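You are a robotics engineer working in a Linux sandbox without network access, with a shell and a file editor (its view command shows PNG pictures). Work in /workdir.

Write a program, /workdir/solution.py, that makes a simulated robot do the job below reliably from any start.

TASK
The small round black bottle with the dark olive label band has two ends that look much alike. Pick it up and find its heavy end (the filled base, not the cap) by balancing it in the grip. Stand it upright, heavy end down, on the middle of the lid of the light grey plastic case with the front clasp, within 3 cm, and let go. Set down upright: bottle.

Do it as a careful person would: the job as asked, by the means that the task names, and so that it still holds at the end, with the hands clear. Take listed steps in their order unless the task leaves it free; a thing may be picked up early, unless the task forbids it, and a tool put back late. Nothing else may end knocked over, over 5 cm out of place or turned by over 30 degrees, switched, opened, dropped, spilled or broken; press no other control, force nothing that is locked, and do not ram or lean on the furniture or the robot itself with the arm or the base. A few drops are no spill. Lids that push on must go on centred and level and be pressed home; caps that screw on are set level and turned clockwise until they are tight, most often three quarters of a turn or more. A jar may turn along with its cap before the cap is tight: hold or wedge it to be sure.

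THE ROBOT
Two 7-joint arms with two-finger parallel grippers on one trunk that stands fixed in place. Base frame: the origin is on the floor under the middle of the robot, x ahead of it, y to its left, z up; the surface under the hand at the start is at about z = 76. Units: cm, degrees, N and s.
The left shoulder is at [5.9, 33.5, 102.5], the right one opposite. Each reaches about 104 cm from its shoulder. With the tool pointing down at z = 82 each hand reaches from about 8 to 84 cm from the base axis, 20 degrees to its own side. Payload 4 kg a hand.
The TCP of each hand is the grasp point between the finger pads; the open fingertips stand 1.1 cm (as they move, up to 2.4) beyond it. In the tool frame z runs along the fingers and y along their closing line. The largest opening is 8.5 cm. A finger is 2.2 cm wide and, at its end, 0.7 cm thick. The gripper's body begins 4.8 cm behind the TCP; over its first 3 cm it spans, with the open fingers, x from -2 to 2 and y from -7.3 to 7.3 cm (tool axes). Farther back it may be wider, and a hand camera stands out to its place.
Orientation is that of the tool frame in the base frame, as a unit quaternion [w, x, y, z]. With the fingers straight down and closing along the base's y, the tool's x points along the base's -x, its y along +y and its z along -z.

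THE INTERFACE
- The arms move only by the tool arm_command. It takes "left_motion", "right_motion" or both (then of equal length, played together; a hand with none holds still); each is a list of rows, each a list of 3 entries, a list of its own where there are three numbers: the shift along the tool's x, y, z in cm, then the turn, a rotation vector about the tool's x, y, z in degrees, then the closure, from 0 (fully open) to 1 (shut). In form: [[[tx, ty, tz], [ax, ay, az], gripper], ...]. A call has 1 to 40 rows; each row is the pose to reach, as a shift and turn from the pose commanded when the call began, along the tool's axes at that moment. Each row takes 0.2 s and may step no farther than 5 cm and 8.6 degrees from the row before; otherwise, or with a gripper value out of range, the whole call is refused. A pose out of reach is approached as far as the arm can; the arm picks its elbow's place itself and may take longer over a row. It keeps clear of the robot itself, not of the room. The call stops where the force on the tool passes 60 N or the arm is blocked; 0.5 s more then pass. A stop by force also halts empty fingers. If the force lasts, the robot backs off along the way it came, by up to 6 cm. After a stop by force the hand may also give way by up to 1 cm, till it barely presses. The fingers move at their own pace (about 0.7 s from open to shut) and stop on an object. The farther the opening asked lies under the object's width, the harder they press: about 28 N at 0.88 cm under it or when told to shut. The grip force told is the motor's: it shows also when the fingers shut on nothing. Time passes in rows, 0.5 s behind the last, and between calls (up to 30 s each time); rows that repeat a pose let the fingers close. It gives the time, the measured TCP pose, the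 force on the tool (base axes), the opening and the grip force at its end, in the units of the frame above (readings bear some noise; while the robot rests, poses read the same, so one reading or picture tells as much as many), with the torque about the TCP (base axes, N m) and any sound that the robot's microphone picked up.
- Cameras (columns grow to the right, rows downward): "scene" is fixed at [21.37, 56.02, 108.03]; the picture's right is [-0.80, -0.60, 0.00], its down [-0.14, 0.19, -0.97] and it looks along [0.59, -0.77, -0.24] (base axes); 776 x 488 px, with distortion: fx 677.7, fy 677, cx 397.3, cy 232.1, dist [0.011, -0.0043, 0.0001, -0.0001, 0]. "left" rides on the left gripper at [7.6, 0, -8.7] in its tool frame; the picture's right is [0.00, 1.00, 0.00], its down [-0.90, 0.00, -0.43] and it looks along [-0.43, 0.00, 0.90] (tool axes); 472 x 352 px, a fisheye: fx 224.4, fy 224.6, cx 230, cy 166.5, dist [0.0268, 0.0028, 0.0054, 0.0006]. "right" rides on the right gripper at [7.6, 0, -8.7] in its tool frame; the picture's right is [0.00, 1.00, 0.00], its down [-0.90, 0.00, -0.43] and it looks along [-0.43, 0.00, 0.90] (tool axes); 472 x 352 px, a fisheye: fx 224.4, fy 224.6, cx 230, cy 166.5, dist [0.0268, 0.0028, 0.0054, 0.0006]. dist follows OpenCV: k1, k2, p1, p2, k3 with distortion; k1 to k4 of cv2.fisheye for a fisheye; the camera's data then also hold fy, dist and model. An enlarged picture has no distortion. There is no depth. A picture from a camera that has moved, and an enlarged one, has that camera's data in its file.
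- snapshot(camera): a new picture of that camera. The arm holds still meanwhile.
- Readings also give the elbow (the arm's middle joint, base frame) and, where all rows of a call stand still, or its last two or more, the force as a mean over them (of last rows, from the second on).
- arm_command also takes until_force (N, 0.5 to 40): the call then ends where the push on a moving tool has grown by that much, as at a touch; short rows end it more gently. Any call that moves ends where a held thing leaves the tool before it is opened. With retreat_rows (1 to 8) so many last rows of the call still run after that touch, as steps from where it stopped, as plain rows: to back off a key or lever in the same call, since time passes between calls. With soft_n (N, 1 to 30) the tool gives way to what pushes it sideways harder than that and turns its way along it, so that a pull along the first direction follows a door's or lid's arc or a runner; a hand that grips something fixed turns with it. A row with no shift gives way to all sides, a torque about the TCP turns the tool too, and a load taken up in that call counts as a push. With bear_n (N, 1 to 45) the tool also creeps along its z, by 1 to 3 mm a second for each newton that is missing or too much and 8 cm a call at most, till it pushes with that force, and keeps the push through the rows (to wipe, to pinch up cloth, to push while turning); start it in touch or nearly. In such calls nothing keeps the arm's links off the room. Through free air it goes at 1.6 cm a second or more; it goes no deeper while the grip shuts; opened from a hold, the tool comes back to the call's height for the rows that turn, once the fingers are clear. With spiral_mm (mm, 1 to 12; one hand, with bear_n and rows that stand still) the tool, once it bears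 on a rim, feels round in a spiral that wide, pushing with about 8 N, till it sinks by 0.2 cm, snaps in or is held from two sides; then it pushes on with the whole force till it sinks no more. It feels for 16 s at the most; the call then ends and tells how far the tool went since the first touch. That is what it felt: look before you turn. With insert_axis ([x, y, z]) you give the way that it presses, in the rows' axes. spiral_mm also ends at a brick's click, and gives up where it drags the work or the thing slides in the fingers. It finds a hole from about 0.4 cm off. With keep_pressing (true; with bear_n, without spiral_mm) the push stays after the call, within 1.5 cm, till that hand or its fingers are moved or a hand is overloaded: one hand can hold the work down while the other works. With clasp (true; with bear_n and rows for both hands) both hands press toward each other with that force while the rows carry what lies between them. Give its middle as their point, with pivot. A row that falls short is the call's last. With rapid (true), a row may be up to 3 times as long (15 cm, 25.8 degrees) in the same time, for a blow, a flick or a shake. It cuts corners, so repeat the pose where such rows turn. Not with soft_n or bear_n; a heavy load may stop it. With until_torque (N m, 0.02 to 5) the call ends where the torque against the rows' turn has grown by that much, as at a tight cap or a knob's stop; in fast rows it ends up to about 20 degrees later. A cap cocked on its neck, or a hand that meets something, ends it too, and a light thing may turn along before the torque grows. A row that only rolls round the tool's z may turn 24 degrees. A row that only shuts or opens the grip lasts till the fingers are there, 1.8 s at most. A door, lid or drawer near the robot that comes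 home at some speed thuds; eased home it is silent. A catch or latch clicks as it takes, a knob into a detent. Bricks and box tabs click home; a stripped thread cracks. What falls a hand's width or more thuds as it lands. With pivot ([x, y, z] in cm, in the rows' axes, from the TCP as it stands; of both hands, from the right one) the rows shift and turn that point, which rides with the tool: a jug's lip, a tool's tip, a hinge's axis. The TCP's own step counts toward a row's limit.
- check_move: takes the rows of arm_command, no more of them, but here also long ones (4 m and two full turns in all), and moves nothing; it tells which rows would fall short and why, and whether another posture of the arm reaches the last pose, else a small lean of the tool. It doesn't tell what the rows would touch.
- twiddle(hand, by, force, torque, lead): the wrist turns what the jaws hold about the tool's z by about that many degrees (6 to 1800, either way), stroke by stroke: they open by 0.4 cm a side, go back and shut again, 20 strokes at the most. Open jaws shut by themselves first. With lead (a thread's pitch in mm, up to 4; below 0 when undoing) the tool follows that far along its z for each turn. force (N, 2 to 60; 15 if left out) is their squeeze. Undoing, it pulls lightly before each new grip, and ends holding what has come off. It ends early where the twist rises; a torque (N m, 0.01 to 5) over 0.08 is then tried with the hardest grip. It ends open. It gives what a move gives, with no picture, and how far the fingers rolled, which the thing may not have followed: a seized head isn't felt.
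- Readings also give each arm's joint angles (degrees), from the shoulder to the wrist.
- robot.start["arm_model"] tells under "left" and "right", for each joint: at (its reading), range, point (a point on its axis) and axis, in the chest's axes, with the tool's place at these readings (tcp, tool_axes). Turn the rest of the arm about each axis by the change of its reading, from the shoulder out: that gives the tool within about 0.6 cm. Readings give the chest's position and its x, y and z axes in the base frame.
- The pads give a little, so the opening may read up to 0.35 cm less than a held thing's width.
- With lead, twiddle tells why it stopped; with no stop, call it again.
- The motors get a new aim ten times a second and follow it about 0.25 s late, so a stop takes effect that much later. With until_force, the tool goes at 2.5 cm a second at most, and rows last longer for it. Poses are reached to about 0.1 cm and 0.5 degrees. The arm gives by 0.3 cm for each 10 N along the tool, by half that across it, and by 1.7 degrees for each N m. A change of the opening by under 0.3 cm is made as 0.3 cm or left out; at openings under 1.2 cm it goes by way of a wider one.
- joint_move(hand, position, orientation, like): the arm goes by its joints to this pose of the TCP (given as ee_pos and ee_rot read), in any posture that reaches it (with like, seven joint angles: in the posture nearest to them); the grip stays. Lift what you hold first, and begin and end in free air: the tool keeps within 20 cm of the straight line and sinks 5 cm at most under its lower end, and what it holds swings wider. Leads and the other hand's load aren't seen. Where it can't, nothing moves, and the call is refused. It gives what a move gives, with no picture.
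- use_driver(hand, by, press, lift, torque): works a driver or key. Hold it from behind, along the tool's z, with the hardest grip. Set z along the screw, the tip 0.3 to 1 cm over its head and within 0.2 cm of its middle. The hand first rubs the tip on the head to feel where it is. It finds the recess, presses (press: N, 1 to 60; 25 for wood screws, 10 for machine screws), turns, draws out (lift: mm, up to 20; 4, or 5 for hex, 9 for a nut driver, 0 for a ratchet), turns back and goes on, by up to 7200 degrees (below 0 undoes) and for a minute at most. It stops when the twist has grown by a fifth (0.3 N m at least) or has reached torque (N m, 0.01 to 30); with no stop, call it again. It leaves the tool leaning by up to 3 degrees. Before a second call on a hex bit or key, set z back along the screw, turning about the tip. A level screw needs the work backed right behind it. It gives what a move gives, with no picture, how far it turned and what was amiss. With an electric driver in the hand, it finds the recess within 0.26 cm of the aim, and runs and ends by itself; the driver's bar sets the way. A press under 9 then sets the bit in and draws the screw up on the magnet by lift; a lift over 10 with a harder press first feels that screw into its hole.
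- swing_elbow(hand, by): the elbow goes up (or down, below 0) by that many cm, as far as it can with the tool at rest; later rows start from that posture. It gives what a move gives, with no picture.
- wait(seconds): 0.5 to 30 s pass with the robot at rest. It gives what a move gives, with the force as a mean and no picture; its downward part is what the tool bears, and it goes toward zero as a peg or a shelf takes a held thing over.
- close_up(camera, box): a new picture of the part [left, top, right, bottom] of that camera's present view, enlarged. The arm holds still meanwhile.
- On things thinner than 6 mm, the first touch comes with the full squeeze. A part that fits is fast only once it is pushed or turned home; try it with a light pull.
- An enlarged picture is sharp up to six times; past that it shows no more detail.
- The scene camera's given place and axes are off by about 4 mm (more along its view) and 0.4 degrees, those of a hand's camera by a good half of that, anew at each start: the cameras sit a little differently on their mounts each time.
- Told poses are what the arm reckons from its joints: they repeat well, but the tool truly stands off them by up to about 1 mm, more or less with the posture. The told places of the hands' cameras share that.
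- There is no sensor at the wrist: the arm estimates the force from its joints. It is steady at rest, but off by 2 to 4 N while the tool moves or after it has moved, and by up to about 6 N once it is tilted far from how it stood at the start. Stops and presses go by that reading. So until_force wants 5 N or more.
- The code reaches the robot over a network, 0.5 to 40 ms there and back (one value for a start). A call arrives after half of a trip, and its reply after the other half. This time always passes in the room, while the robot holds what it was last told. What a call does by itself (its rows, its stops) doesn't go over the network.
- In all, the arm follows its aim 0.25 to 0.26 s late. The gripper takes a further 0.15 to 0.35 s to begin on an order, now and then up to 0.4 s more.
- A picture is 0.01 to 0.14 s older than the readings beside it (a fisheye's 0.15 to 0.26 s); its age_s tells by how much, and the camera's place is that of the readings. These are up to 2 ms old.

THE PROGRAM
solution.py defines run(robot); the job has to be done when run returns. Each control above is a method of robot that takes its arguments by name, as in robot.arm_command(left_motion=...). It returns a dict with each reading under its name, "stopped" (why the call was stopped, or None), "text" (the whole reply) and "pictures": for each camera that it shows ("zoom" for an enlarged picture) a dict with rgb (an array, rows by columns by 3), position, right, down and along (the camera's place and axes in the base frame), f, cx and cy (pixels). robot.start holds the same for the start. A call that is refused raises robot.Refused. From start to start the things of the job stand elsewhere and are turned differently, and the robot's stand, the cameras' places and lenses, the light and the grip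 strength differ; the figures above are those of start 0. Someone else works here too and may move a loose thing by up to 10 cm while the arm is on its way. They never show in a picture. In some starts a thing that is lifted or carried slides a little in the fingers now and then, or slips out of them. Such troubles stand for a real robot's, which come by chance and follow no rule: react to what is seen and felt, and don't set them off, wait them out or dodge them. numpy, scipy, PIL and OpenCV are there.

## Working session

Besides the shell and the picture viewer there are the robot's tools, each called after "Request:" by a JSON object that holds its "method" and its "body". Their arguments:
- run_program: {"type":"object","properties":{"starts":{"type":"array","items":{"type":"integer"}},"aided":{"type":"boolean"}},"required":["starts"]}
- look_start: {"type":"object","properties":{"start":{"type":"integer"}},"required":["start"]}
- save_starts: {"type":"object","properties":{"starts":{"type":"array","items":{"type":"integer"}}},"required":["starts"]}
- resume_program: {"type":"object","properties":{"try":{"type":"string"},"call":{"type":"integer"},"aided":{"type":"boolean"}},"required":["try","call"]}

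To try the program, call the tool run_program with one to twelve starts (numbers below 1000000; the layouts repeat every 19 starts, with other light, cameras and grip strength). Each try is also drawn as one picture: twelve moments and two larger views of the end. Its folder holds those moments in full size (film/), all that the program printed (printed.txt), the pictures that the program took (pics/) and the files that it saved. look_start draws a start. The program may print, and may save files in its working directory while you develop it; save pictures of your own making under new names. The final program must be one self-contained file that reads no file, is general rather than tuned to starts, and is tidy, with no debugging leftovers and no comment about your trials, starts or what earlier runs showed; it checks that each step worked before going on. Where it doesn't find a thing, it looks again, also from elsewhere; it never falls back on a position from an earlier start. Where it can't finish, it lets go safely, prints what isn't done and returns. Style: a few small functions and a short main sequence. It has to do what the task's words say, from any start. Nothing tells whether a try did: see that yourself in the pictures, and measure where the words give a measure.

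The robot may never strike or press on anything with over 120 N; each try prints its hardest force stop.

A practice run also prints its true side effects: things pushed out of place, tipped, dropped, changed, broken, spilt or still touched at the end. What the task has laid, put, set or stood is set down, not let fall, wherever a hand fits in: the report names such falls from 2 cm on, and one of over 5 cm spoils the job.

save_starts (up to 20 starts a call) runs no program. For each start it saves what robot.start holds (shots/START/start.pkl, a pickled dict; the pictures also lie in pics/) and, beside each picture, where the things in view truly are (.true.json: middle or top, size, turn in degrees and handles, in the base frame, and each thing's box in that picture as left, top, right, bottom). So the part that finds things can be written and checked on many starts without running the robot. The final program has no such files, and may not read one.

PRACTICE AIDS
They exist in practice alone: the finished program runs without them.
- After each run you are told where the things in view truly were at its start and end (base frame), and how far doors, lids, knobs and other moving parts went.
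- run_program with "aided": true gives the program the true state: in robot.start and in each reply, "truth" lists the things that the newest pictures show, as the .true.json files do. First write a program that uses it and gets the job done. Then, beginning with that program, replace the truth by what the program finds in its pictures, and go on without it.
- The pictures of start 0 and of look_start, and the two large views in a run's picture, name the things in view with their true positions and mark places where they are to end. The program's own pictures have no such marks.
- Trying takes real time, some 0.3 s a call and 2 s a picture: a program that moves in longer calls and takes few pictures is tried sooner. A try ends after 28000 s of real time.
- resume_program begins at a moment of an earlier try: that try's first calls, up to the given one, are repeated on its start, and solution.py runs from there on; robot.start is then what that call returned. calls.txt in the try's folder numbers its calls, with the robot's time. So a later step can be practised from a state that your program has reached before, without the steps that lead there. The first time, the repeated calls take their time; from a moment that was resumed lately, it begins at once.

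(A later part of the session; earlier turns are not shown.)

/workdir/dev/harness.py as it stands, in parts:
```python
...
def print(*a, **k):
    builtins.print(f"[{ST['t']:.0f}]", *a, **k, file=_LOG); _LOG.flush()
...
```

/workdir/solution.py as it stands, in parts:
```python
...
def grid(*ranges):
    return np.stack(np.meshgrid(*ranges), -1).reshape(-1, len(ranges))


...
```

View /workdir/runs/038_start70/film.png

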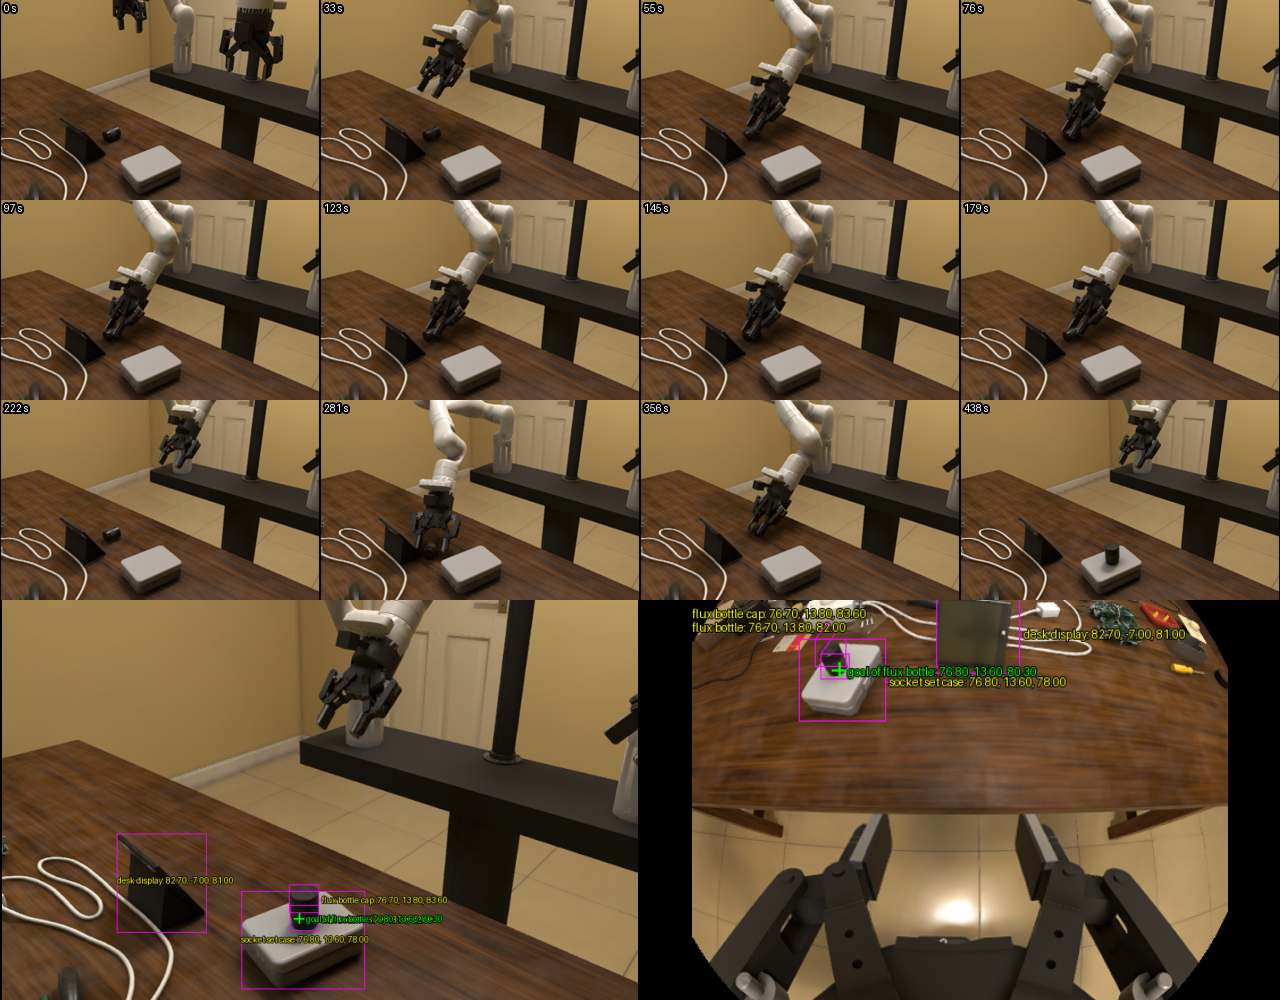

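Request:
{"method": "run_program", "body": {"starts": [76,77,78,79,80,81,82,83,84,85], "aided": false}}

```text
start 76: the program ran to its end; ended at 242 s after 287 calls; force stops 0; side effects: none; picture: runs/039_start76/film.png
truly, at the start (base frame, cm): flux bottle middle [68.1, -6.6, 77.6], turned -93.0 degrees; socket set case middle [72.8, 14.0, 78.0], turned -79.0 degrees; flux bottle cap middle [66.5, -6.5, 77.7], turned -93.0 degrees; desk display middle [77.0, -7.0, 81.0], turned -91.0 degrees; extension cord middle [87.0, -15.3, 76.4]; string light bundle middle [89.6, -41.2, 78.2], turned -78.0 degrees; extension cord socket middle [94.2, -24.3, 77.2], turned 20.0 degrees
truly, at the end (base frame, cm): flux bottle middle [72.7, 13.7, 82.0], turned 138.0 degrees; socket set case middle [72.8, 14.0, 78.0], turned -79.0 degrees; flux bottle cap middle [72.7, 13.7, 83.6], turned 138.0 degrees; desk display middle [77.0, -7.0, 81.0], turned -91.0 degrees; extension cord middle [87.0, -15.3, 76.4]
truly, parts that move: near clamp screw turns from 720 (shut) to 0 (open) degrees: 0 at the start, 0 to 0 on the way, 0 at the end; wire stripper handle turns from 0 (shut) to 18 (open) degrees: 0 at the start, 0 to 0 on the way, 0 at the end; clamp strap slides from 2 (shut) to 0 (open) mm: 0.1 at the start, 0.1 to 0.1 on the way, 0.1 at the end; white dimmer knob turns from 0 (shut) to 300 (open) degrees: 0 at the start, 0 to 0 on the way, 0 at the end; far clamp screw turns from 720 (shut) to 0 (open) degrees: 0 at the start, 0 to 0 on the way, 0 at the end
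Pinched -1.2 cm from the middle with 2.9 N: swung by -16 degrees.
Pinched +1.5 cm from the middle with 4.0 N: swung by -2 degrees.
Pinched -1.7 cm from the middle with 4.3 N: swung by -22 degrees.
Pinched +1.7 cm from the middle with 4.4 N: swung by +0 degrees.
Pinched -1.4 cm from the middle with 3.3 N: swung by -21 degrees.
Pinched +1.4 cm from the middle with 3.5 N: swung by -2 degrees.
Pinched -0.9 cm from the middle with 2.9 N: swung by -6 degrees.
Done: the bottle stands on its heavy end in the middle of the lid.

start 77: the program ran to its end; ended at 1805 s after 2337 calls; force stops 0; side effects: none; picture: runs/039_start77/film.png
truly, at the start (base frame, cm): flux bottle middle [63.1, -11.6, 77.6], turned -93.0 degrees; socket set case middle [66.3, 8.6, 78.0], turned -106.0 degrees; flux bottle cap middle [61.5, -11.5, 77.7], turned -93.0 degrees; desk display middle [72.0, -12.0, 81.0], turned -91.0 degrees; loyalty card middle [82.4, 26.4, 76.0], turned -101.0 degrees; extension cord middle [82.0, -20.3, 76.4]; black patch cable middle [78.3, 49.1, 76.3]; plastic vial middle [86.3, 35.9, 76.4], turned -86.0 degrees; white dimmer knob middle [89.2, 17.6, 81.4], turned to 0.0 degrees (shut 0.0, open 300.0); narrow screw tin lid middle [91.7, 31.6, 83.4], turned -90.0 degrees; white dimmer middle [89.2, 17.6, 79.3], turned -82.0 degrees; extension cord socket middle [89.2, -29.3, 77.2], turned 20.0 degrees; string light bundle middle [84.6, -46.2, 78.2], turned -78.0 degrees; narrow screw tin middle [91.7, 31.6, 81.8], turned -90.0 degrees; wide screw tin lid middle [91.0, 31.5, 79.6], turned -90.0 degrees; screw bag middle [84.5, 8.9, 76.5], its own corners [[79.8, 7.5, 76.5], [85.9, 4.2, 76.4], [89.0, 10.1, 76.5], [83.1, 13.3, 76.6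]], 100% lying open
truly, at the end (base frame, cm): flux bottle middle [66.5, 8.1, 82.0], turned 139.0 degrees; socket set case middle [66.3, 8.6, 78.0], turned -106.0 degrees; flux bottle cap middle [66.5, 8.1, 83.6], turned 139.0 degrees; desk display middle [72.2, -11.9, 81.0], turned -92.0 degrees; black patch cable middle [78.3, 49.1, 76.3]; extension cord middle [82.0, -20.3, 76.4]; extension cord middle [86.0, -6.6, 76.6]; screw bag middle [84.5, 8.9, 76.5], its own corners [[79.8, 7.5, 76.5], [85.9, 4.2, 76.4], [89.0, 10.1, 76.5], [83.1, 13.3, 76.6]], 100% lying open; loyalty card middle [82.4, 26.4, 76.0], turned -101.0 degrees; long screwdriver middle [92.4, 3.0, 77.1], turned 67.0 degrees
truly, parts that move: white dimmer knob turns from 0 (shut) to 300 (open) degrees: 0 at the start, 0 to 0 on the way, 0 at the end; wire stripper handle turns from 0 (shut) to 18 (open) degrees: 0 at the start, 0 to 0 on the way, 0 at the end; spinner wheel turns from 0 (shut) to 360 (open) degrees: -0 at the start, -0 to -0 on the way, -0 at the end; clamp strap slides from 2 (shut) to 0 (open) mm: 0.1 at the start, 0.1 to 0.1 on the way, 0.1 at the end; near clamp screw turns from 720 (shut) to 0 (open) degrees: 0 at the start, 0 to 0 on the way, 0 at the end; far clamp screw turns from 720 (shut) to 0 (open) degrees: 0 at the start, 0 to 0 on the way, 0 at the end
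wung by -21 degrees.
Pinched +1.7 cm from the middle with 3.9 N: swung by +0 degrees.
Pinched -1.9 cm from the middle with 4.1 N: swung by -2 degrees.
Pinched +1.8 cm from the middle with 4.1 N: swung by -3 degrees.
Pinched -1.8 cm from the middle with 3.7 N: swung by -21 degrees.
Pinched +1.8 cm from the middle with 4.0 N: swung by +2 degrees.
Pinched -1.8 cm from the middle with 3.7 N: swung by -2 degrees.
Pinched +1.8 cm from the middle with 4.4 N: swung by +3 degrees.
Pinched -1.8 cm from the middle with 3.4 N: swung by -22 degrees.
Pinched +1.8 cm from the middle with 4.3 N: swung by -2 degrees.
Pinched +1.7 cm from the middle with 3.3 N: swung by +2 degrees.
Pinched -1.8 cm from the middle with 4.3 N: swung by +0 degrees.
Pinched +1.7 cm from the middle with 4.6 N: swung by -2 degrees.
Pinched -1.8 cm from the middle with 3.5 N: swung by +0 degrees.
Pinched +1.8 cm from the middle with 4.3 N: swung by +0 degrees.
Pinched -1.8 cm from the middle with 3.4 N: swung by -2 degrees.
Pinched +1.8 cm from the middle with 4.2 N: swung by +0 degrees.
Pinched -1.8 cm from the middle with 3.7 N: swung by +0 degrees.
Pinched +1.8 cm from the middle with 4.1 N: swung by -3 degrees.
Pinched -1.8 cm from the middle with 3.7 N: swung by +0 degrees.
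Pinched +1.7 cm from the middle with 3.8 N: swung by +10 degrees.
Pinched +1.8 cm from the middle with 3.4 N: swung by -6 degrees.
Pinched +1.8 cm from the middle with 4.6 N: swung by +0 degrees.
Pinched -1.8 cm from the middle with 4.4 N: swung by -2 degrees.
Pinched +1.8 cm from the middle with 3.9 N: swung by +0 degrees.
Pinched -1.8 cm from the middle with 3.9 N: swung by -2 degrees.
Pinched +1.8 cm from the middle with 4.1 N: swung by +0 degrees.
Pinched -1.8 cm from the middle with 4.0 N: swung by +0 degrees.
Pinched +1.8 cm from the middle with 4.1 N: swung by +3 degrees.
Pinched -1.8 cm from the middle with 4.0 N: swung by -18 degrees.
Pinched +1.8 cm from the middle with 4.3 N: swung by +0 degrees.
Pinched -1.8 cm from the middle with 4.1 N: swung by -14 degrees.
Pinched +1.8 cm from the middle with 3.8 N: swung by -2 degrees.
Pinched -1.8 cm from the middle with 3.7 N: swung by -22 degrees.
Pinched +1.8 cm from the middle with 4.1 N: swung by -2 degrees.
Pinched -1.8 cm from the middle with 3.6 N: swung by -2 degrees.
Pinched +1.8 cm from the middle with 4.2 N: swung by +0 degrees.
Pinched -1.8 cm from the middle with 3.8 N: swung by -21 degrees.
Done: the bottle stands on its heavy end in the middle of the lid.

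start 78: the program ran to its end; ended at 557 s after 705 calls; force stops 0; side effects: none; picture: runs/039_start78/film.png
truly, at the start (base frame, cm): flux bottle middle [68.1, -16.6, 77.6], turned -93.0 degrees; socket set case middle [70.2, 6.2, 78.0], turned -69.0 degrees; flux bottle cap middle [66.5, -16.5, 77.7], turned -93.0 degrees; desk display middle [77.0, -17.0, 81.0], turned -91.0 degrees; extension cord middle [87.0, -25.3, 76.4]; loyalty card middle [87.4, 21.4, 76.0], turned -101.0 degrees
truly, at the end (base frame, cm): flux bottle middle [69.5, 5.9, 82.0], turned 134.0 degrees; socket set case middle [70.2, 6.2, 78.0], turned -69.0 degrees; flux bottle cap middle [69.5, 5.9, 83.6], turned 134.0 degrees; desk display middle [77.0, -17.0, 81.0], turned -91.0 degrees; black patch cable middle [83.3, 44.1, 76.3]
truly, parts that move: near clamp screw turns from 720 (shut) to 0 (open) degrees: 0 at the start, 0 to 0 on the way, 0 at the end; wire stripper handle turns from 0 (shut) to 18 (open) degrees: 0 at the start, 0 to 0 on the way, 0 at the end; clamp strap slides from 2 (shut) to 0 (open) mm: 0.1 at the start, 0.1 to 0.1 on the way, 0.1 at the end; white dimmer knob turns from 0 (shut) to 300 (open) degrees: 0 at the start, 0 to 0 on the way, 0 at the end; far clamp screw turns from 720 (shut) to 0 (open) degrees: 0 at the start, 0 to 0 on the way, 0 at the end
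Pinched -1.2 cm from the middle with 2.8 N: swung by -2 degrees.
Pinched +1.8 cm from the middle with 3.9 N: swung by +0 degrees.
Pinched -1.6 cm from the middle with 2.6 N: swung by -20 degrees.
Pinched +1.8 cm from the middle with 4.6 N: swung by -2 degrees.
Pinched -1.8 cm from the middle with 4.7 N: swung by -2 degrees.
Pinched +1.8 cm from the middle with 4.6 N: swung by +2 degrees.
Pinched -1.8 cm from the middle with 4.1 N: swung by -3 degrees.
Pinched +1.8 cm from the middle with 4.1 N: swung by +0 degrees.
Pinched -1.8 cm from the middle with 3.9 N: swung by -21 degrees.
Pinched +1.7 cm from the middle with 4.3 N: swung by +2 degrees.
Pinched -1.8 cm from the middle with 4.0 N: swung by -20 degrees.
Pinched +1.8 cm from the middle with 4.6 N: swung by +2 degrees.
Pinched -1.2 cm from the middle with 2.6 N: swung by -2 degrees.
Pinched +1.8 cm from the middle with 4.4 N: swung by +0 degrees.
Pinched -1.8 cm from the middle with 4.7 N: swung by -2 degrees.
Pinched +1.8 cm from the middle with 4.7 N: swung by -2 degrees.
Pinched -1.8 cm from the middle with 3.2 N: swung by -8 degrees.
Pinched +1.8 cm from the middle with 4.5 N: swung by -2 degrees.
Pinched -1.8 cm from the middle with 3.3 N: swung by -21 degrees.
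Pinched +1.8 cm from the middle with 4.2 N: swung by +0 degrees.
Pinched -1.8 cm from the middle with 3.5 N: swung by -21 degrees.
Pinched +1.9 cm from the middle with 4.1 N: swung by -2 degrees.
Pinched -1.8 cm from the middle with 3.3 N: swung by -21 degrees.
Pinched +1.8 cm from the middle with 3.4 N: swung by -3 degrees.
Pinched -1.2 cm from the middle with 2.8 N: swung by -6 degrees.
Done: the bottle stands on its heavy end in the middle of the lid.

start 79: the program ran to its end; ended at 252 s after 295 calls; force stops 0; side effects: none; picture: runs/039_start79/film.png
truly, at the start (base frame, cm): flux bottle middle [63.1, -6.6, 77.6], turned -93.0 degrees; socket set case middle [67.4, 14.6, 78.0], turned -63.0 degrees; flux bottle cap middle [61.5, -6.5, 77.7], turned -93.0 degrees; desk display middle [72.0, -7.0, 81.0], turned -91.0 degrees; extension cord middle [82.0, -15.3, 76.4]; loyalty card middle [82.4, 31.4, 76.0], turned -101.0 degrees; screw bag middle [84.5, 13.9, 76.5], its own corners [[79.8, 12.5, 76.5], [85.9, 9.2, 76.4], [89.0, 15.1, 76.5], [83.1, 18.3, 76.6]], 100% lying open; white dimmer knob middle [89.2, 22.6, 81.4], turned to 0.0 degrees (shut 0.0, open 300.0)
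truly, at the end (base frame, cm): flux bottle middle [67.3, 13.9, 82.0], turned 141.0 degrees; socket set case middle [67.4, 14.6, 78.0], turned -63.0 degrees; flux bottle cap middle [67.3, 13.9, 83.6], turned 141.0 degrees; desk display middle [72.0, -7.0, 81.0], turned -91.0 degrees; extension cord middle [82.0, -15.3, 76.4]; extension cord middle [86.0, -1.7, 76.6]; black patch cable middle [78.3, 54.1, 76.3]; loyalty card middle [82.4, 31.4, 76.0], turned -101.0 degrees; screw bag middle [84.5, 13.9, 76.5], its own corners [[79.8, 12.5, 76.5], [85.9, 9.2, 76.4], [89.0, 15.1, 76.5], [83.1, 18.3, 76.6]], 100% lying open; mounting screw middle [84.7, 13.7, 76.3], turned 13.0 degrees; mounting screw middle [84.3, 14.7, 76.3], turned 6.0 degrees; mounting screw middle [85.2, 12.8, 76.2], turned 18.0 degrees
truly, parts that move: white dimmer knob turns from 0 (shut) to 300 (open) degrees: 0 at the start, 0 to 0 on the way, 0 at the end; wire stripper handle turns from 0 (shut) to 18 (open) degrees: 0 at the start, 0 to 0 on the way, 0 at the end; spinner wheel turns from 0 (shut) to 360 (open) degrees: -0 at the start, -0 to -0 on the way, -0 at the end; clamp strap slides from 2 (shut) to 0 (open) mm: 0.1 at the start, 0.1 to 0.1 on the way, 0.1 at the end; near clamp screw turns from 720 (shut) to 0 (open) degrees: 0 at the start, 0 to 0 on the way, 0 at the end; far clamp screw turns from 720 (shut) to 0 (open) degrees: 0 at the start, 0 to 0 on the way, 0 at the end
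Pinched -0.9 cm from the middle with 2.1 N: swung by -18 degrees.
Pinched +0.6 cm from the middle with 2.3 N: swung by -2 degrees.
Pinched -0.8 cm from the middle with 2.2 N: swung by -24 degrees.
Pinched -0.8 cm from the middle with 1.6 N: swung by -26 degrees.
Pinched +0.6 cm from the middle with 1.3 N: swung by -2 degrees.
Pinched -0.6 cm from the middle with 1.8 N: swung by -28 degrees.
Pinched +0.5 cm from the middle with 1.3 N: swung by +3 degrees.
Done: the bottle stands on its heavy end in the middle of the lid.

start 80: the program ran to its end; ended at 243 s after 291 calls; force stops 0; side effects: none; picture: runs/039_start80/film.png
truly, at the start (base frame, cm): flux bottle middle [68.1, -16.6, 77.6], turned -93.0 degrees; socket set case middle [71.4, 3.9, 78.0], turned -176.0 degrees; flux bottle cap middle [66.5, -16.5, 77.7], turned -93.0 degrees; desk display middle [77.0, -17.0, 81.0], turned -91.0 degrees; loyalty card middle [87.4, 21.4, 76.0], turned -101.0 degrees
truly, at the end (base frame, cm): flux bottle middle [71.5, 3.6, 82.0], turned 134.0 degrees; socket set case middle [71.4, 3.9, 78.0], turned -176.0 degrees; flux bottle cap middle [71.5, 3.6, 83.6], turned 134.0 degrees; desk display middle [77.0, -17.0, 81.0], turned -91.0 degrees; black patch cable middle [83.3, 44.1, 76.3]
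truly, parts that move: near clamp screw turns from 720 (shut) to 0 (open) degrees: 0 at the start, 0 to 0 on the way, 0 at the end; wire stripper handle turns from 0 (shut) to 18 (open) degrees: 0 at the start, 0 to 0 on the way, 0 at the end; clamp strap slides from 2 (shut) to 0 (open) mm: 0.1 at the start, 0.1 to 0.1 on the way, 0.1 at the end; spinner wheel turns from 0 (shut) to 360 (open) degrees: -0 at the start, -0 to -0 on the way, -0 at the end; white dimmer knob turns from 0 (shut) to 300 (open) degrees: 0 at the start, 0 to 0 on the way, 0 at the end; far clamp screw turns from 720 (shut) to 0 (open) degrees: 0 at the start, 0 to 0 on the way, 0 at the end
Pinched -0.9 cm from the middle with 2.5 N: swung by -12 degrees.
Pinched +0.6 cm from the middle with 2.2 N: swung by +3 degrees.
Pinched -1.1 cm from the middle with 2.9 N: swung by -6 degrees.
Pinched +0.6 cm from the middle with 2.0 N: swung by +2 degrees.
Pinched -0.6 cm from the middle with 2.0 N: swung by -14 degrees.
Pinched +0.6 cm from the middle with 1.5 N: swung by +3 degrees.
Pinched -0.6 cm from the middle with 1.2 N: swung by -30 degrees.
Done: the bottle stands on its heavy end in the middle of the lid.

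start 81: the program ran to its end; ended at 440 s after 512 calls; force stops 0; side effects: none; picture: runs/039_start81/film.png
truly, at the start (base frame, cm): flux bottle middle [73.1, -6.6, 77.6], turned -93.0 degrees; socket set case middle [73.2, 13.7, 78.0], turned -151.0 degrees; flux bottle cap middle [71.5, -6.5, 77.7], turned -93.0 degrees; desk display middle [82.0, -7.0, 81.0], turned -91.0 degrees
truly, at the end (base frame, cm): flux bottle middle [73.3, 13.5, 82.0], turned 137.0 degrees; socket set case middle [73.2, 13.7, 78.0], turned -151.0 degrees; flux bottle cap middle [73.3, 13.5, 83.6], turned 137.0 degrees; desk display middle [82.0, -7.0, 81.0], turned -91.0 degrees
truly, parts that move: wire stripper handle turns from 0 (shut) to 18 (open) degrees: 0 at the start, 0 to 0 on the way, 0 at the end; spinner wheel turns from 0 (shut) to 360 (open) degrees: -0 at the start, -0 to -0 on the way, -0 at the end; clamp strap slides from 2 (shut) to 0 (open) mm: 0.1 at the start, 0.1 to 0.1 on the way, 0.1 at the end; near clamp screw turns from 720 (shut) to 0 (open) degrees: 0 at the start, 0 to 0 on the way, 0 at the end; far clamp screw turns from 720 (shut) to 0 (open) degrees: 0 at the start, 0 to 0 on the way, 0 at the end; white dimmer knob turns from 0 (shut) to 300 (open) degrees: 0 at the start, 0 to 0 on the way, 0 at the end
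Pinched +1.8 cm from the middle with 3.8 N: swung by -3 degrees.
Pinched +1.8 cm from the middle with 4.1 N: swung by -2 degrees.
Pinched +1.8 cm from the middle with 3.7 N: swung by -2 degrees.
Pinched -0.9 cm from the middle with 1.9 N: swung by -16 degrees.
Pinched +1.7 cm from the middle with 3.5 N: swung by +0 degrees.
Pinched -0.7 cm from the middle with 2.1 N: swung by -21 degrees.
Pinched +1.8 cm from the middle with 3.7 N: swung by +2 degrees.
Pinched -0.9 cm from the middle with 2.3 N: swung by -9 degrees.
Pinched +1.6 cm from the middle with 3.6 N: swung by +0 degrees.
Pinched -1.2 cm from the middle with 2.7 N: swung by -12 degrees.
Done: the bottle stands on its heavy end in the middle of the lid.

start 82: the program ran to its end; ended at 848 s after 1071 calls; force stops 0; side effects: none; picture: runs/039_start82/film.png
truly, at the start (base frame, cm): flux bottle middle [68.1, -16.6, 77.6], turned -93.0 degrees; socket set case middle [68.1, 4.6, 78.0], turned 128.0 degrees; flux bottle cap middle [66.5, -16.5, 77.7], turned -93.0 degrees; desk display middle [77.0, -17.0, 81.0], turned -91.0 degrees; extension cord middle [87.0, -25.3, 76.4]; loyalty card middle [87.4, 21.4, 76.0], turned -101.0 degrees
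truly, at the end (base frame, cm): flux bottle middle [67.6, 4.2, 82.0], turned 131.0 degrees; socket set case middle [68.1, 4.6, 78.0], turned 128.0 degrees; flux bottle cap middle [67.6, 4.2, 83.6], turned 131.0 degrees; desk display middle [77.0, -17.0, 81.0], turned -91.0 degrees; black patch cable middle [83.3, 44.1, 76.3]
truly, parts that move: near clamp screw turns from 720 (shut) to 0 (open) degrees: 0 at the start, 0 to 0 on the way, 0 at the end; wire stripper handle turns from 0 (shut) to 18 (open) degrees: 0 at the start, 0 to 0 on the way, 0 at the end; spinner wheel turns from 0 (shut) to 360 (open) degrees: -0 at the start, -0 to -0 on the way, -0 at the end; clamp strap slides from 2 (shut) to 0 (open) mm: 0.1 at the start, 0.1 to 0.1 on the way, 0.1 at the end; far clamp screw turns from 720 (shut) to 0 (open) degrees: 0 at the start, 0 to 0 on the way, 0 at the end; first plate screw turns from 1080 (shut) to 0 (open) degrees: 1080 at the start, 1080 to 1080 on the way, 1080 at the end; white dimmer knob turns from 0 (shut) to 300 (open) degrees: 0 at the start, 0 to 0 on the way, 0 at the end
le with 3.8 N: swung by +2 degrees.
Pinched -1.8 cm from the middle with 3.6 N: swung by -21 degrees.
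Pinched +1.8 cm from the middle with 4.6 N: swung by -3 degrees.
Pinched -1.9 cm from the middle with 3.7 N: swung by -2 degrees.
Pinched +1.8 cm from the middle with 4.4 N: swung by -3 degrees.
Pinched -1.2 cm from the middle with 2.2 N: swung by -2 degrees.
Pinched +1.6 cm from the middle with 3.4 N: swung by +4 degrees.
Pinched +1.8 cm from the middle with 3.3 N: swung by +15 degrees.
Pinched -1.8 cm from the middle with 3.7 N: swung by -2 degrees.
Pinched +1.8 cm from the middle with 4.4 N: swung by +2 degrees.
Pinched -1.9 cm from the middle with 3.7 N: swung by -2 degrees.
Pinched +1.8 cm from the middle with 4.3 N: swung by +8 degrees.
Pinched -1.9 cm from the middle with 3.6 N: swung by +0 degrees.
Pinched +1.8 cm from the middle with 4.4 N: swung by -2 degrees.
Pinched -1.9 cm from the middle with 3.7 N: swung by -2 degrees.
Pinched +1.8 cm from the middle with 4.0 N: swung by +0 degrees.
Pinched -1.8 cm from the middle with 4.6 N: swung by +0 degrees.
Pinched +1.8 cm from the middle with 3.7 N: swung by +3 degrees.
Pinched -1.9 cm from the middle with 3.4 N: swung by +0 degrees.
Pinched +1.8 cm from the middle with 4.1 N: swung by -3 degrees.
Pinched -1.9 cm from the middle with 3.7 N: swung by -2 degrees.
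Pinched +1.8 cm from the middle with 4.4 N: swung by -2 degrees.
Pinched -1.9 cm from the middle with 4.0 N: swung by -2 degrees.
Pinched +1.8 cm from the middle with 3.0 N: swung by -2 degrees.
Pinched -1.8 cm from the middle with 3.8 N: swung by -16 degrees.
Pinched +1.8 cm from the middle with 4.1 N: swung by -2 degrees.
Pinched -1.8 cm from the middle with 3.9 N: swung by -20 degrees.
Pinched +1.8 cm from the middle with 3.7 N: swung by +0 degrees.
Pinched -1.9 cm from the middle with 4.4 N: swung by -2 degrees.
Pinched +1.9 cm from the middle with 3.6 N: swung by -2 degrees.
Pinched -1.9 cm from the middle with 3.7 N: swung by -18 degrees.
Pinched +1.9 cm from the middle with 4.6 N: swung by -2 degrees.
Pinched -1.8 cm from the middle with 3.8 N: swung by -18 degrees.
Pinched +1.9 cm from the middle with 4.8 N: swung by -2 degrees.
Pinched -1.8 cm from the middle with 3.9 N: swung by -15 degrees.
Pinched +1.8 cm from the middle with 4.4 N: swung by +0 degrees.
Pinched -1.8 cm from the middle with 3.5 N: swung by -16 degrees.
Starting over: the bottle is not in the fingers.
Done: the bottle stands on its heavy end in the middle of the lid.

start 83: the program ran to its end; ended at 492 s after 604 calls; force stops 0; side effects: none; picture: runs/039_start83/film.png
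truly, at the start (base frame, cm): flux bottle middle [63.1, -11.6, 77.6], turned -93.0 degrees; socket set case middle [66.0, 11.0, 78.0], turned 103.0 degrees; flux bottle cap middle [61.5, -11.5, 77.7], turned -93.0 degrees; desk display middle [72.0, -12.0, 81.0], turned -91.0 degrees; loyalty card middle [82.4, 26.4, 76.0], turned -101.0 degrees; mounting screw middle [84.3, 9.7, 76.3], turned 6.0 degrees; screw bag middle [84.5, 8.9, 76.5], its own corners [[79.8, 7.5, 76.5], [85.9, 4.2, 76.4], [89.0, 10.1, 76.5], [83.1, 13.3, 76.6]], 100% lying open; white dimmer knob middle [89.2, 17.6, 81.4], turned to 0.0 degrees (shut 0.0, open 300.0); mounting screw middle [84.7, 8.7, 76.3], turned 13.0 degrees; white dimmer middle [89.2, 17.6, 79.3], turned -82.0 degrees; mounting screw middle [85.2, 7.8, 76.2], turned 18.0 degrees; extension cord middle [82.0, -20.3, 76.4]; white metal box middle [89.3, 16.8, 78.0], turned -82.0 degrees; near clamp screw middle [89.0, 10.8, 78.7], turned to 0.0 degrees (shut 720.0, open 0.0); plastic vial middle [86.3, 35.8, 76.4], turned -86.0 degrees
truly, at the end (base frame, cm): flux bottle middle [66.2, 10.3, 82.0], turned 140.0 degrees; socket set case middle [66.0, 11.0, 78.0], turned 103.0 degrees; flux bottle cap middle [66.2, 10.3, 83.6], turned 140.0 degrees; desk display middle [72.0, -12.0, 81.0], turned -91.0 degrees; black patch cable middle [78.3, 49.1, 76.3]; extension cord middle [82.0, -20.3, 76.4]; extension cord middle [86.0, -6.7, 76.6]; screw bag middle [84.5, 8.9, 76.5], its own corners [[79.8, 7.5, 76.5], [85.9, 4.2, 76.4], [89.0, 10.1, 76.5], [83.1, 13.3, 76.6]], 100% lying open; mounting screw middle [84.3, 9.7, 76.3], turned 6.0 degrees; mounting screw middle [84.7, 8.7, 76.3], turned 13.0 degrees; mounting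 screw middle [85.2, 7.8, 76.2], turned 18.0 degrees; loyalty card middle [82.4, 26.4, 76.0], turned -101.0 degrees; long screwdriver middle [92.4, 3.0, 77.1], turned 67.0 degrees
truly, parts that move: white dimmer knob turns from 0 (shut) to 300 (open) degrees: 0 at the start, 0 to 0 on the way, 0 at the end; near clamp screw turns from 720 (shut) to 0 (open) degrees: 0 at the start, 0 to 0 on the way, 0 at the end; wire stripper handle turns from 0 (shut) to 18 (open) degrees: 0 at the start, 0 to 0 on the way, 0 at the end; clamp strap slides from 2 (shut) to 0 (open) mm: 0.1 at the start, 0.1 to 0.1 on the way, 0.1 at the end; far clamp screw turns from 720 (shut) to 0 (open) degrees: 0 at the start, 0 to 0 on the way, 0 at the end
Pinched +1.2 cm from the middle with 3.1 N: swung by -2 degrees.
Pinched -1.0 cm from the middle with 2.4 N: swung by -14 degrees.
Pinched +1.8 cm from the middle with 3.9 N: swung by -2 degrees.
Pinched -1.0 cm from the middle with 2.3 N: swung by -15 degrees.
Pinched +1.6 cm from the middle with 3.8 N: swung by -2 degrees.
Pinched -0.9 cm from the middle with 2.3 N: swung by -15 degrees.
Pinched +1.7 cm from the middle with 3.6 N: swung by -3 degrees.
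Pinched -0.9 cm from the middle with 2.5 N: swung by -2 degrees.
Pinched +1.9 cm from the middle with 3.9 N: swung by -2 degrees.
Pinched -1.1 cm from the middle with 2.2 N: swung by -20 degrees.
Pinched +1.8 cm from the middle with 4.2 N: swung by +0 degrees.
Pinched +1.7 cm from the middle with 3.9 N: swung by +2 degrees.
Pinched +1.8 cm from the middle with 3.8 N: swung by -2 degrees.
Pinched -1.7 cm from the middle with 3.4 N: swung by -18 degrees.
Done: the bottle stands on its heavy end in the middle of the lid.

start 84: the program ran to its end; ended at 359 s after 432 calls; force stops 0; side effects: none; picture: runs/039_start84/film.png
truly, at the start (base frame, cm): flux bottle middle [68.1, -11.6, 77.6], turned -93.0 degrees; socket set case middle [72.4, 11.1, 78.0], turned 61.0 degrees; flux bottle cap middle [66.5, -11.5, 77.7], turned -93.0 degrees; desk display middle [77.0, -12.0, 81.0], turned -91.0 degrees
truly, at the end (base frame, cm): flux bottle middle [72.5, 10.2, 82.0], turned 135.0 degrees; socket set case middle [72.4, 11.1, 78.0], turned 61.0 degrees; flux bottle cap middle [72.5, 10.2, 83.6], turned 135.0 degrees; desk display middle [77.0, -12.0, 81.0], turned -91.0 degrees; black patch cable middle [83.3, 49.1, 76.3]
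truly, parts that move: wire stripper handle turns from 0 (shut) to 18 (open) degrees: 0 at the start, 0 to 0 on the way, 0 at the end; spinner wheel turns from 0 (shut) to 360 (open) degrees: -0 at the start, -0 to -0 on the way, -0 at the end; clamp strap slides from 2 (shut) to 0 (open) mm: 0.1 at the start, 0.1 to 0.1 on the way, 0.1 at the end; near clamp screw turns from 720 (shut) to 0 (open) degrees: 0 at the start, 0 to 0 on the way, 0 at the end; white dimmer knob turns from 0 (shut) to 300 (open) degrees: 0 at the start, 0 to 0 on the way, 0 at the end; far clamp screw turns from 720 (shut) to 0 (open) degrees: 0 at the start, 0 to 0 on the way, 0 at the end
Pinched -1.2 cm from the middle with 2.7 N: swung by -6 degrees.
Pinched +1.6 cm from the middle with 4.4 N: swung by -2 degrees.
Pinched -1.2 cm from the middle with 2.9 N: swung by -18 degrees.
Pinched +1.8 cm from the middle with 4.1 N: swung by -2 degrees.
Pinched +1.7 cm from the middle with 3.6 N: swung by +15 degrees.
Pinched -1.3 cm from the middle with 3.2 N: swung by -9 degrees.
Pinched +1.6 cm from the middle with 4.3 N: swung by -2 degrees.
Pinched -0.7 cm from the middle with 2.4 N: swung by -9 degrees.
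Pinched +1.6 cm from the middle with 4.3 N: swung by -3 degrees.
Pinched -0.7 cm from the middle with 2.1 N: swung by -10 degrees.
Done: the bottle stands on its heavy end in the middle of the lid.

start 85: the program ran to its end; ended at 1044 s after 1347 calls; force stops 0; side effects: none; picture: runs/039_start85/film.png
truly, at the start (base frame, cm): flux bottle middle [68.1, -16.6, 77.6], turned -93.0 degrees; socket set case middle [71.5, 6.3, 78.0], turned -95.0 degrees; flux bottle cap middle [66.5, -16.5, 77.7], turned -93.0 degrees; desk display middle [77.0, -17.0, 81.0], turned -91.0 degrees; extension cord middle [87.0, -25.3, 76.4]
truly, at the end (base frame, cm): flux bottle middle [71.6, 5.7, 82.0], turned 135.0 degrees; socket set case middle [71.5, 6.3, 78.0], turned -95.0 degrees; flux bottle cap middle [71.6, 5.7, 83.6], turned 135.0 degrees; desk display middle [77.0, -17.0, 81.0], turned -91.0 degrees; black patch cable middle [83.3, 44.1, 76.3]
truly, parts that move: near clamp screw turns from 720 (shut) to 0 (open) degrees: 0 at the start, 0 to 0 on the way, 0 at the end; wire stripper handle turns from 0 (shut) to 18 (open) degrees: 0 at the start, 0 to 0 on the way, 0 at the end; clamp strap slides from 2 (shut) to 0 (open) mm: 0.1 at the start, 0.1 to 0.1 on the way, 0.1 at the end; white dimmer knob turns from 0 (shut) to 300 (open) degrees: 0 at the start, 0 to 0 on the way, 0 at the end; first plate screw turns from 1080 (shut) to 0 (open) degrees: 1080 at the start, 1080 to 1080 on the way, 1080 at the end; far clamp screw turns from 720 (shut) to 0 (open) degrees: 0 at the start, 0 to 0 on the way, 0 at the end
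ung by -2 degrees.
Pinched +1.8 cm from the middle with 4.0 N: swung by +2 degrees.
Pinched -1.2 cm from the middle with 2.4 N: swung by -4 degrees.
Pinched +1.1 cm from the middle with 2.1 N: swung by +6 degrees.
Pinched +1.8 cm from the middle with 3.6 N: swung by +10 degrees.
Pinched +1.8 cm from the middle with 3.9 N: swung by -2 degrees.
Pinched -1.8 cm from the middle with 3.7 N: swung by +0 degrees.
Pinched +1.8 cm from the middle with 4.5 N: swung by +10 degrees.
Pinched -1.8 cm from the middle with 3.7 N: swung by -21 degrees.
Pinched +1.8 cm from the middle with 4.2 N: swung by -3 degrees.
Pinched -1.8 cm from the middle with 3.8 N: swung by +0 degrees.
Pinched +1.8 cm from the middle with 3.7 N: swung by -3 degrees.
Pinched -1.9 cm from the middle with 4.2 N: swung by -2 degrees.
Pinched +1.6 cm from the middle with 4.0 N: swung by -2 degrees.
Pinched -1.8 cm from the middle with 3.8 N: swung by -2 degrees.
Pinched +1.8 cm from the middle with 4.0 N: swung by +0 degrees.
Pinched -1.8 cm from the middle with 3.5 N: swung by +0 degrees.
Pinched +1.8 cm from the middle with 4.3 N: swung by +2 degrees.
Pinched -1.8 cm from the middle with 3.6 N: swung by -2 degrees.
Pinched +1.8 cm from the middle with 4.4 N: swung by +2 degrees.
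Pinched -1.8 cm from the middle with 3.3 N: swung by -20 degrees.
Pinched +1.8 cm from the middle with 4.5 N: swung by +0 degrees.
Pinched -1.8 cm from the middle with 3.8 N: swung by +0 degrees.
Pinched +1.8 cm from the middle with 4.1 N: swung by +0 degrees.
Pinched -1.2 cm from the middle with 2.6 N: swung by -2 degrees.
Pinched +1.8 cm from the middle with 3.5 N: swung by -2 degrees.
Pinched -1.7 cm from the middle with 4.2 N: swung by +0 degrees.
Pinched +1.8 cm from the middle with 4.4 N: swung by -3 degrees.
Pinched -1.8 cm from the middle with 3.8 N: swung by -21 degrees.
Pinched +1.8 cm from the middle with 4.3 N: swung by +2 degrees.
Pinched -1.8 cm from the middle with 3.4 N: swung by -20 degrees.
Pinched +1.8 cm from the middle with 4.0 N: swung by +2 degrees.
Pinched -1.8 cm from the middle with 3.7 N: swung by -18 degrees.
Pinched +1.8 cm from the middle with 4.3 N: swung by -2 degrees.
Pinched -1.8 cm from the middle with 3.6 N: swung by -22 degrees.
Pinched +1.7 cm from the middle with 3.8 N: swung by +2 degrees.
Pinched +1.6 cm from the middle with 3.6 N: swung by +0 degrees.
Pinched -1.8 cm from the middle with 3.4 N: swung by -18 degrees.
Done: the bottle stands on its heavy end in the middle of the lid.
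```

```bash
cd /workdir; cat > dev/traj.py <<'E'
import sys, re, glob, numpy as np
sys.dont_write_bytecode=True
sys.path.insert(0,'/workdir')
import solution as S
from scipy.special import expit
def load(f):
    out=[]
    for l in open(f):
        m=re.match(r'Pinched (\S+) cm from the middle with (\S+) N: swung by (\S+) deg',l)
        if m: out.append(tuple(map(float,m.groups())))
    return out
def logodds(p):
    offsets = np.linspace(0.2, 0.6, 9)
    centre, need = S.grid(np.r_[-offsets, offsets], np.geomspace(0.9, 2.5, 20)).T
    b=np.ones(len(centre)); out=[]
    for lever,sq,sw in p:
        t=np.sign(lever)*sw>5
        tips = expit((abs(lever - centre) - (sq - S.BEARING) / need) / 0.18)
        b*=0.03+0.94*(tips if t else 1-tips); b/=b.sum()
        out.append(np.log10(b[centre>0].sum()/b[centre<0].sum()))
    return np.array(out), np.average(need,weights=b)
if __name__=='__main__':
    for f in sorted(glob.glob('runs/03[89]_*/printed.txt')):
        p=load(f); lo,need=logodds(p)
        print(f, len(p), 'min logodds %.1f'%lo.min(), 'end %.1f'%lo[-1], 'need %.2f'%need)
E
python3 dev/traj.py; cat runs/039_start77/printed.txt | awk '{print $2,$8,$12}' | paste - - - - - -; ls dev
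```

```text
runs/038_start66/printed.txt 10 min logodds 0.8 end 4.2 need 1.75
runs/038_start67/printed.txt 13 min logodds 0.6 end 4.2 need 1.32
runs/038_start68/printed.txt 10 min logodds 0.6 end 4.4 need 1.27
runs/038_start69/printed.txt 13 min logodds -0.6 end 4.4 need 1.80
runs/038_start70/printed.txt 9 min logodds 0.5 end 4.4 need 1.36
runs/038_start71/printed.txt 8 min logodds 0.6 end 4.4 need 1.71
runs/038_start72/printed.txt 8 min logodds 0.5 end 4.0 need 1.62
runs/038_start73/printed.txt 12 min logodds 0.5 end 4.1 need 1.39
runs/038_start74/printed.txt 14 min logodds -0.3 end 5.0 need 1.44
runs/038_start75/printed.txt 7 min logodds 0.7 end 3.8 need 1.85
runs/039_start76/printed.txt 7 min logodds 0.6 end 4.1 need 1.98
runs/039_start77/printed.txt 100 min logodds -0.3 end 4.7 need 1.15
runs/039_start78/printed.txt 25 min logodds -0.4 end 4.4 need 1.39
runs/039_start79/printed.txt 7 min logodds 0.6 end 4.1 need 1.64
runs/039_start80/printed.txt 7 min logodds 0.7 end 4.1 need 1.84
runs/039_start81/printed.txt 10 min logodds 0.3 end 4.4 need 1.46
runs/039_start82/printed.txt 44 min logodds -0.6 end 3.9 need 1.23
runs/039_start83/printed.txt 14 min logodds 0.3 end 4.5 need 1.38
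runs/039_start84/printed.txt 10 min logodds 0.5 end 4.0 need 2.04
runs/039_start85/printed.txt 47 min logodds 0.3 end 3.7 need 1.32
-1.2 3.0 -2	+1.5 3.0 +0	-1.7 4.4 -2	+1.7 4.2 +0	-1.8 3.4 +0	+1.8 4.1 -2
-1.8 3.6 -2	+1.8 3.9 -2	-1.8 3.8 -2	+1.7 4.1 +0	-1.8 4.1 -2	+1.7 3.7 -2
-1.8 4.3 +0	+1.8 3.4 -3	-1.8 3.8 +0	+1.7 3.6 -2	-1.8 3.7 -2	+1.8 4.2 -2
-1.8 3.8 -3	+1.8 4.3 +0	-1.8 3.6 -2	+1.8 4.2 +0	-1.8 3.4 -2	+1.8 4.3 +0
-1.8 4.5 -8	+1.8 3.9 -2	-1.8 3.6 -2	+1.8 4.1 +0	-1.9 3.6 -22	+1.8 4.0 +0
-1.8 4.0 -2	+1.8 4.3 +2	-1.8 3.8 -21	+1.8 4.0 -2	-1.8 3.8 -22	+1.8 3.8 +2
-1.8 4.3 +0	+1.8 3.3 +0	-1.8 4.1 -3	+1.8 4.2 +6	-1.8 4.1 -2	+1.8 4.2 +4
-1.9 3.7 +0	+1.8 3.5 -2	-1.8 3.6 -2	+1.8 3.8 -2	-1.8 4.2 -2	+1.8 4.0 +3
-1.8 4.2 +2	+1.7 3.4 -2	-1.8 3.7 -2	+1.8 3.6 -3	-1.8 3.6 -2	+1.8 3.4 +2
-1.8 3.9 +0	+1.8 3.7 -2	-1.8 3.5 +2	+1.7 4.1 +2	-1.8 4.3 -2	+1.7 3.9 -3
-1.8 4.6 +0	+1.8 4.1 -2	-1.8 3.3 -21	+1.7 3.9 +0	-1.9 4.1 -2	+1.8 4.1 -3
-1.8 3.7 -21	+1.8 4.0 +2	-1.8 3.7 -2	+1.8 4.4 +3	-1.8 3.4 -22	+1.8 4.3 -2
+1.7 3.3 +2	-1.8 4.3 +0	+1.7 4.6 -2	-1.8 3.5 +0	+1.8 4.3 +0	-1.8 3.4 -2
+1.8 4.2 +0	-1.8 3.7 +0	+1.8 4.1 -3	-1.8 3.7 +0	+1.7 3.8 +10	+1.8 3.4 -6
+1.8 4.6 +0	-1.8 4.4 -2	+1.8 3.9 +0	-1.8 3.9 -2	+1.8 4.1 +0	-1.8 4.0 +0
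+1.8 4.1 +3	-1.8 4.0 -18	+1.8 4.3 +0	-1.8 4.1 -14	+1.8 3.8 -2	-1.8 3.7 -22
+1.8 4.1 -2	-1.8 3.6 -2	+1.8 4.2 +0	-1.8 3.8 -21	the end of	
br.sh
clut.png
core.py
core_v1.py
core_v2.py
data.py
ds.py
e1.py
e2.py
e3.py
e4.py
e5.py
e6.py
e7.py
e8.py
final_v1.py
final_v2.py
harness.py
held.py
lg.sh
lib.py
m75.png
mont.py
quiet.py
rec.sh
t1.py
t10.py
t11.py
t12.py
t13.py
t14.py
t15.py
t16.py
t17.py
t18.py
t19.py
t2.py
t3.py
t4.py
t5.py
t6.py
t7.py
t8.py
t9.py
tr2.py
tr3.py
tr4.py
tr5.py
tr6.py
tr7.py
tr8.py
traj.py
trials.py
vis.py
when.py
x1.py
x10.py
x11.py
x12.py
x2.py
x3.py
x4.py
x5.py
x6.py
x6b.py
x7.py
x8.py
x9.py
```

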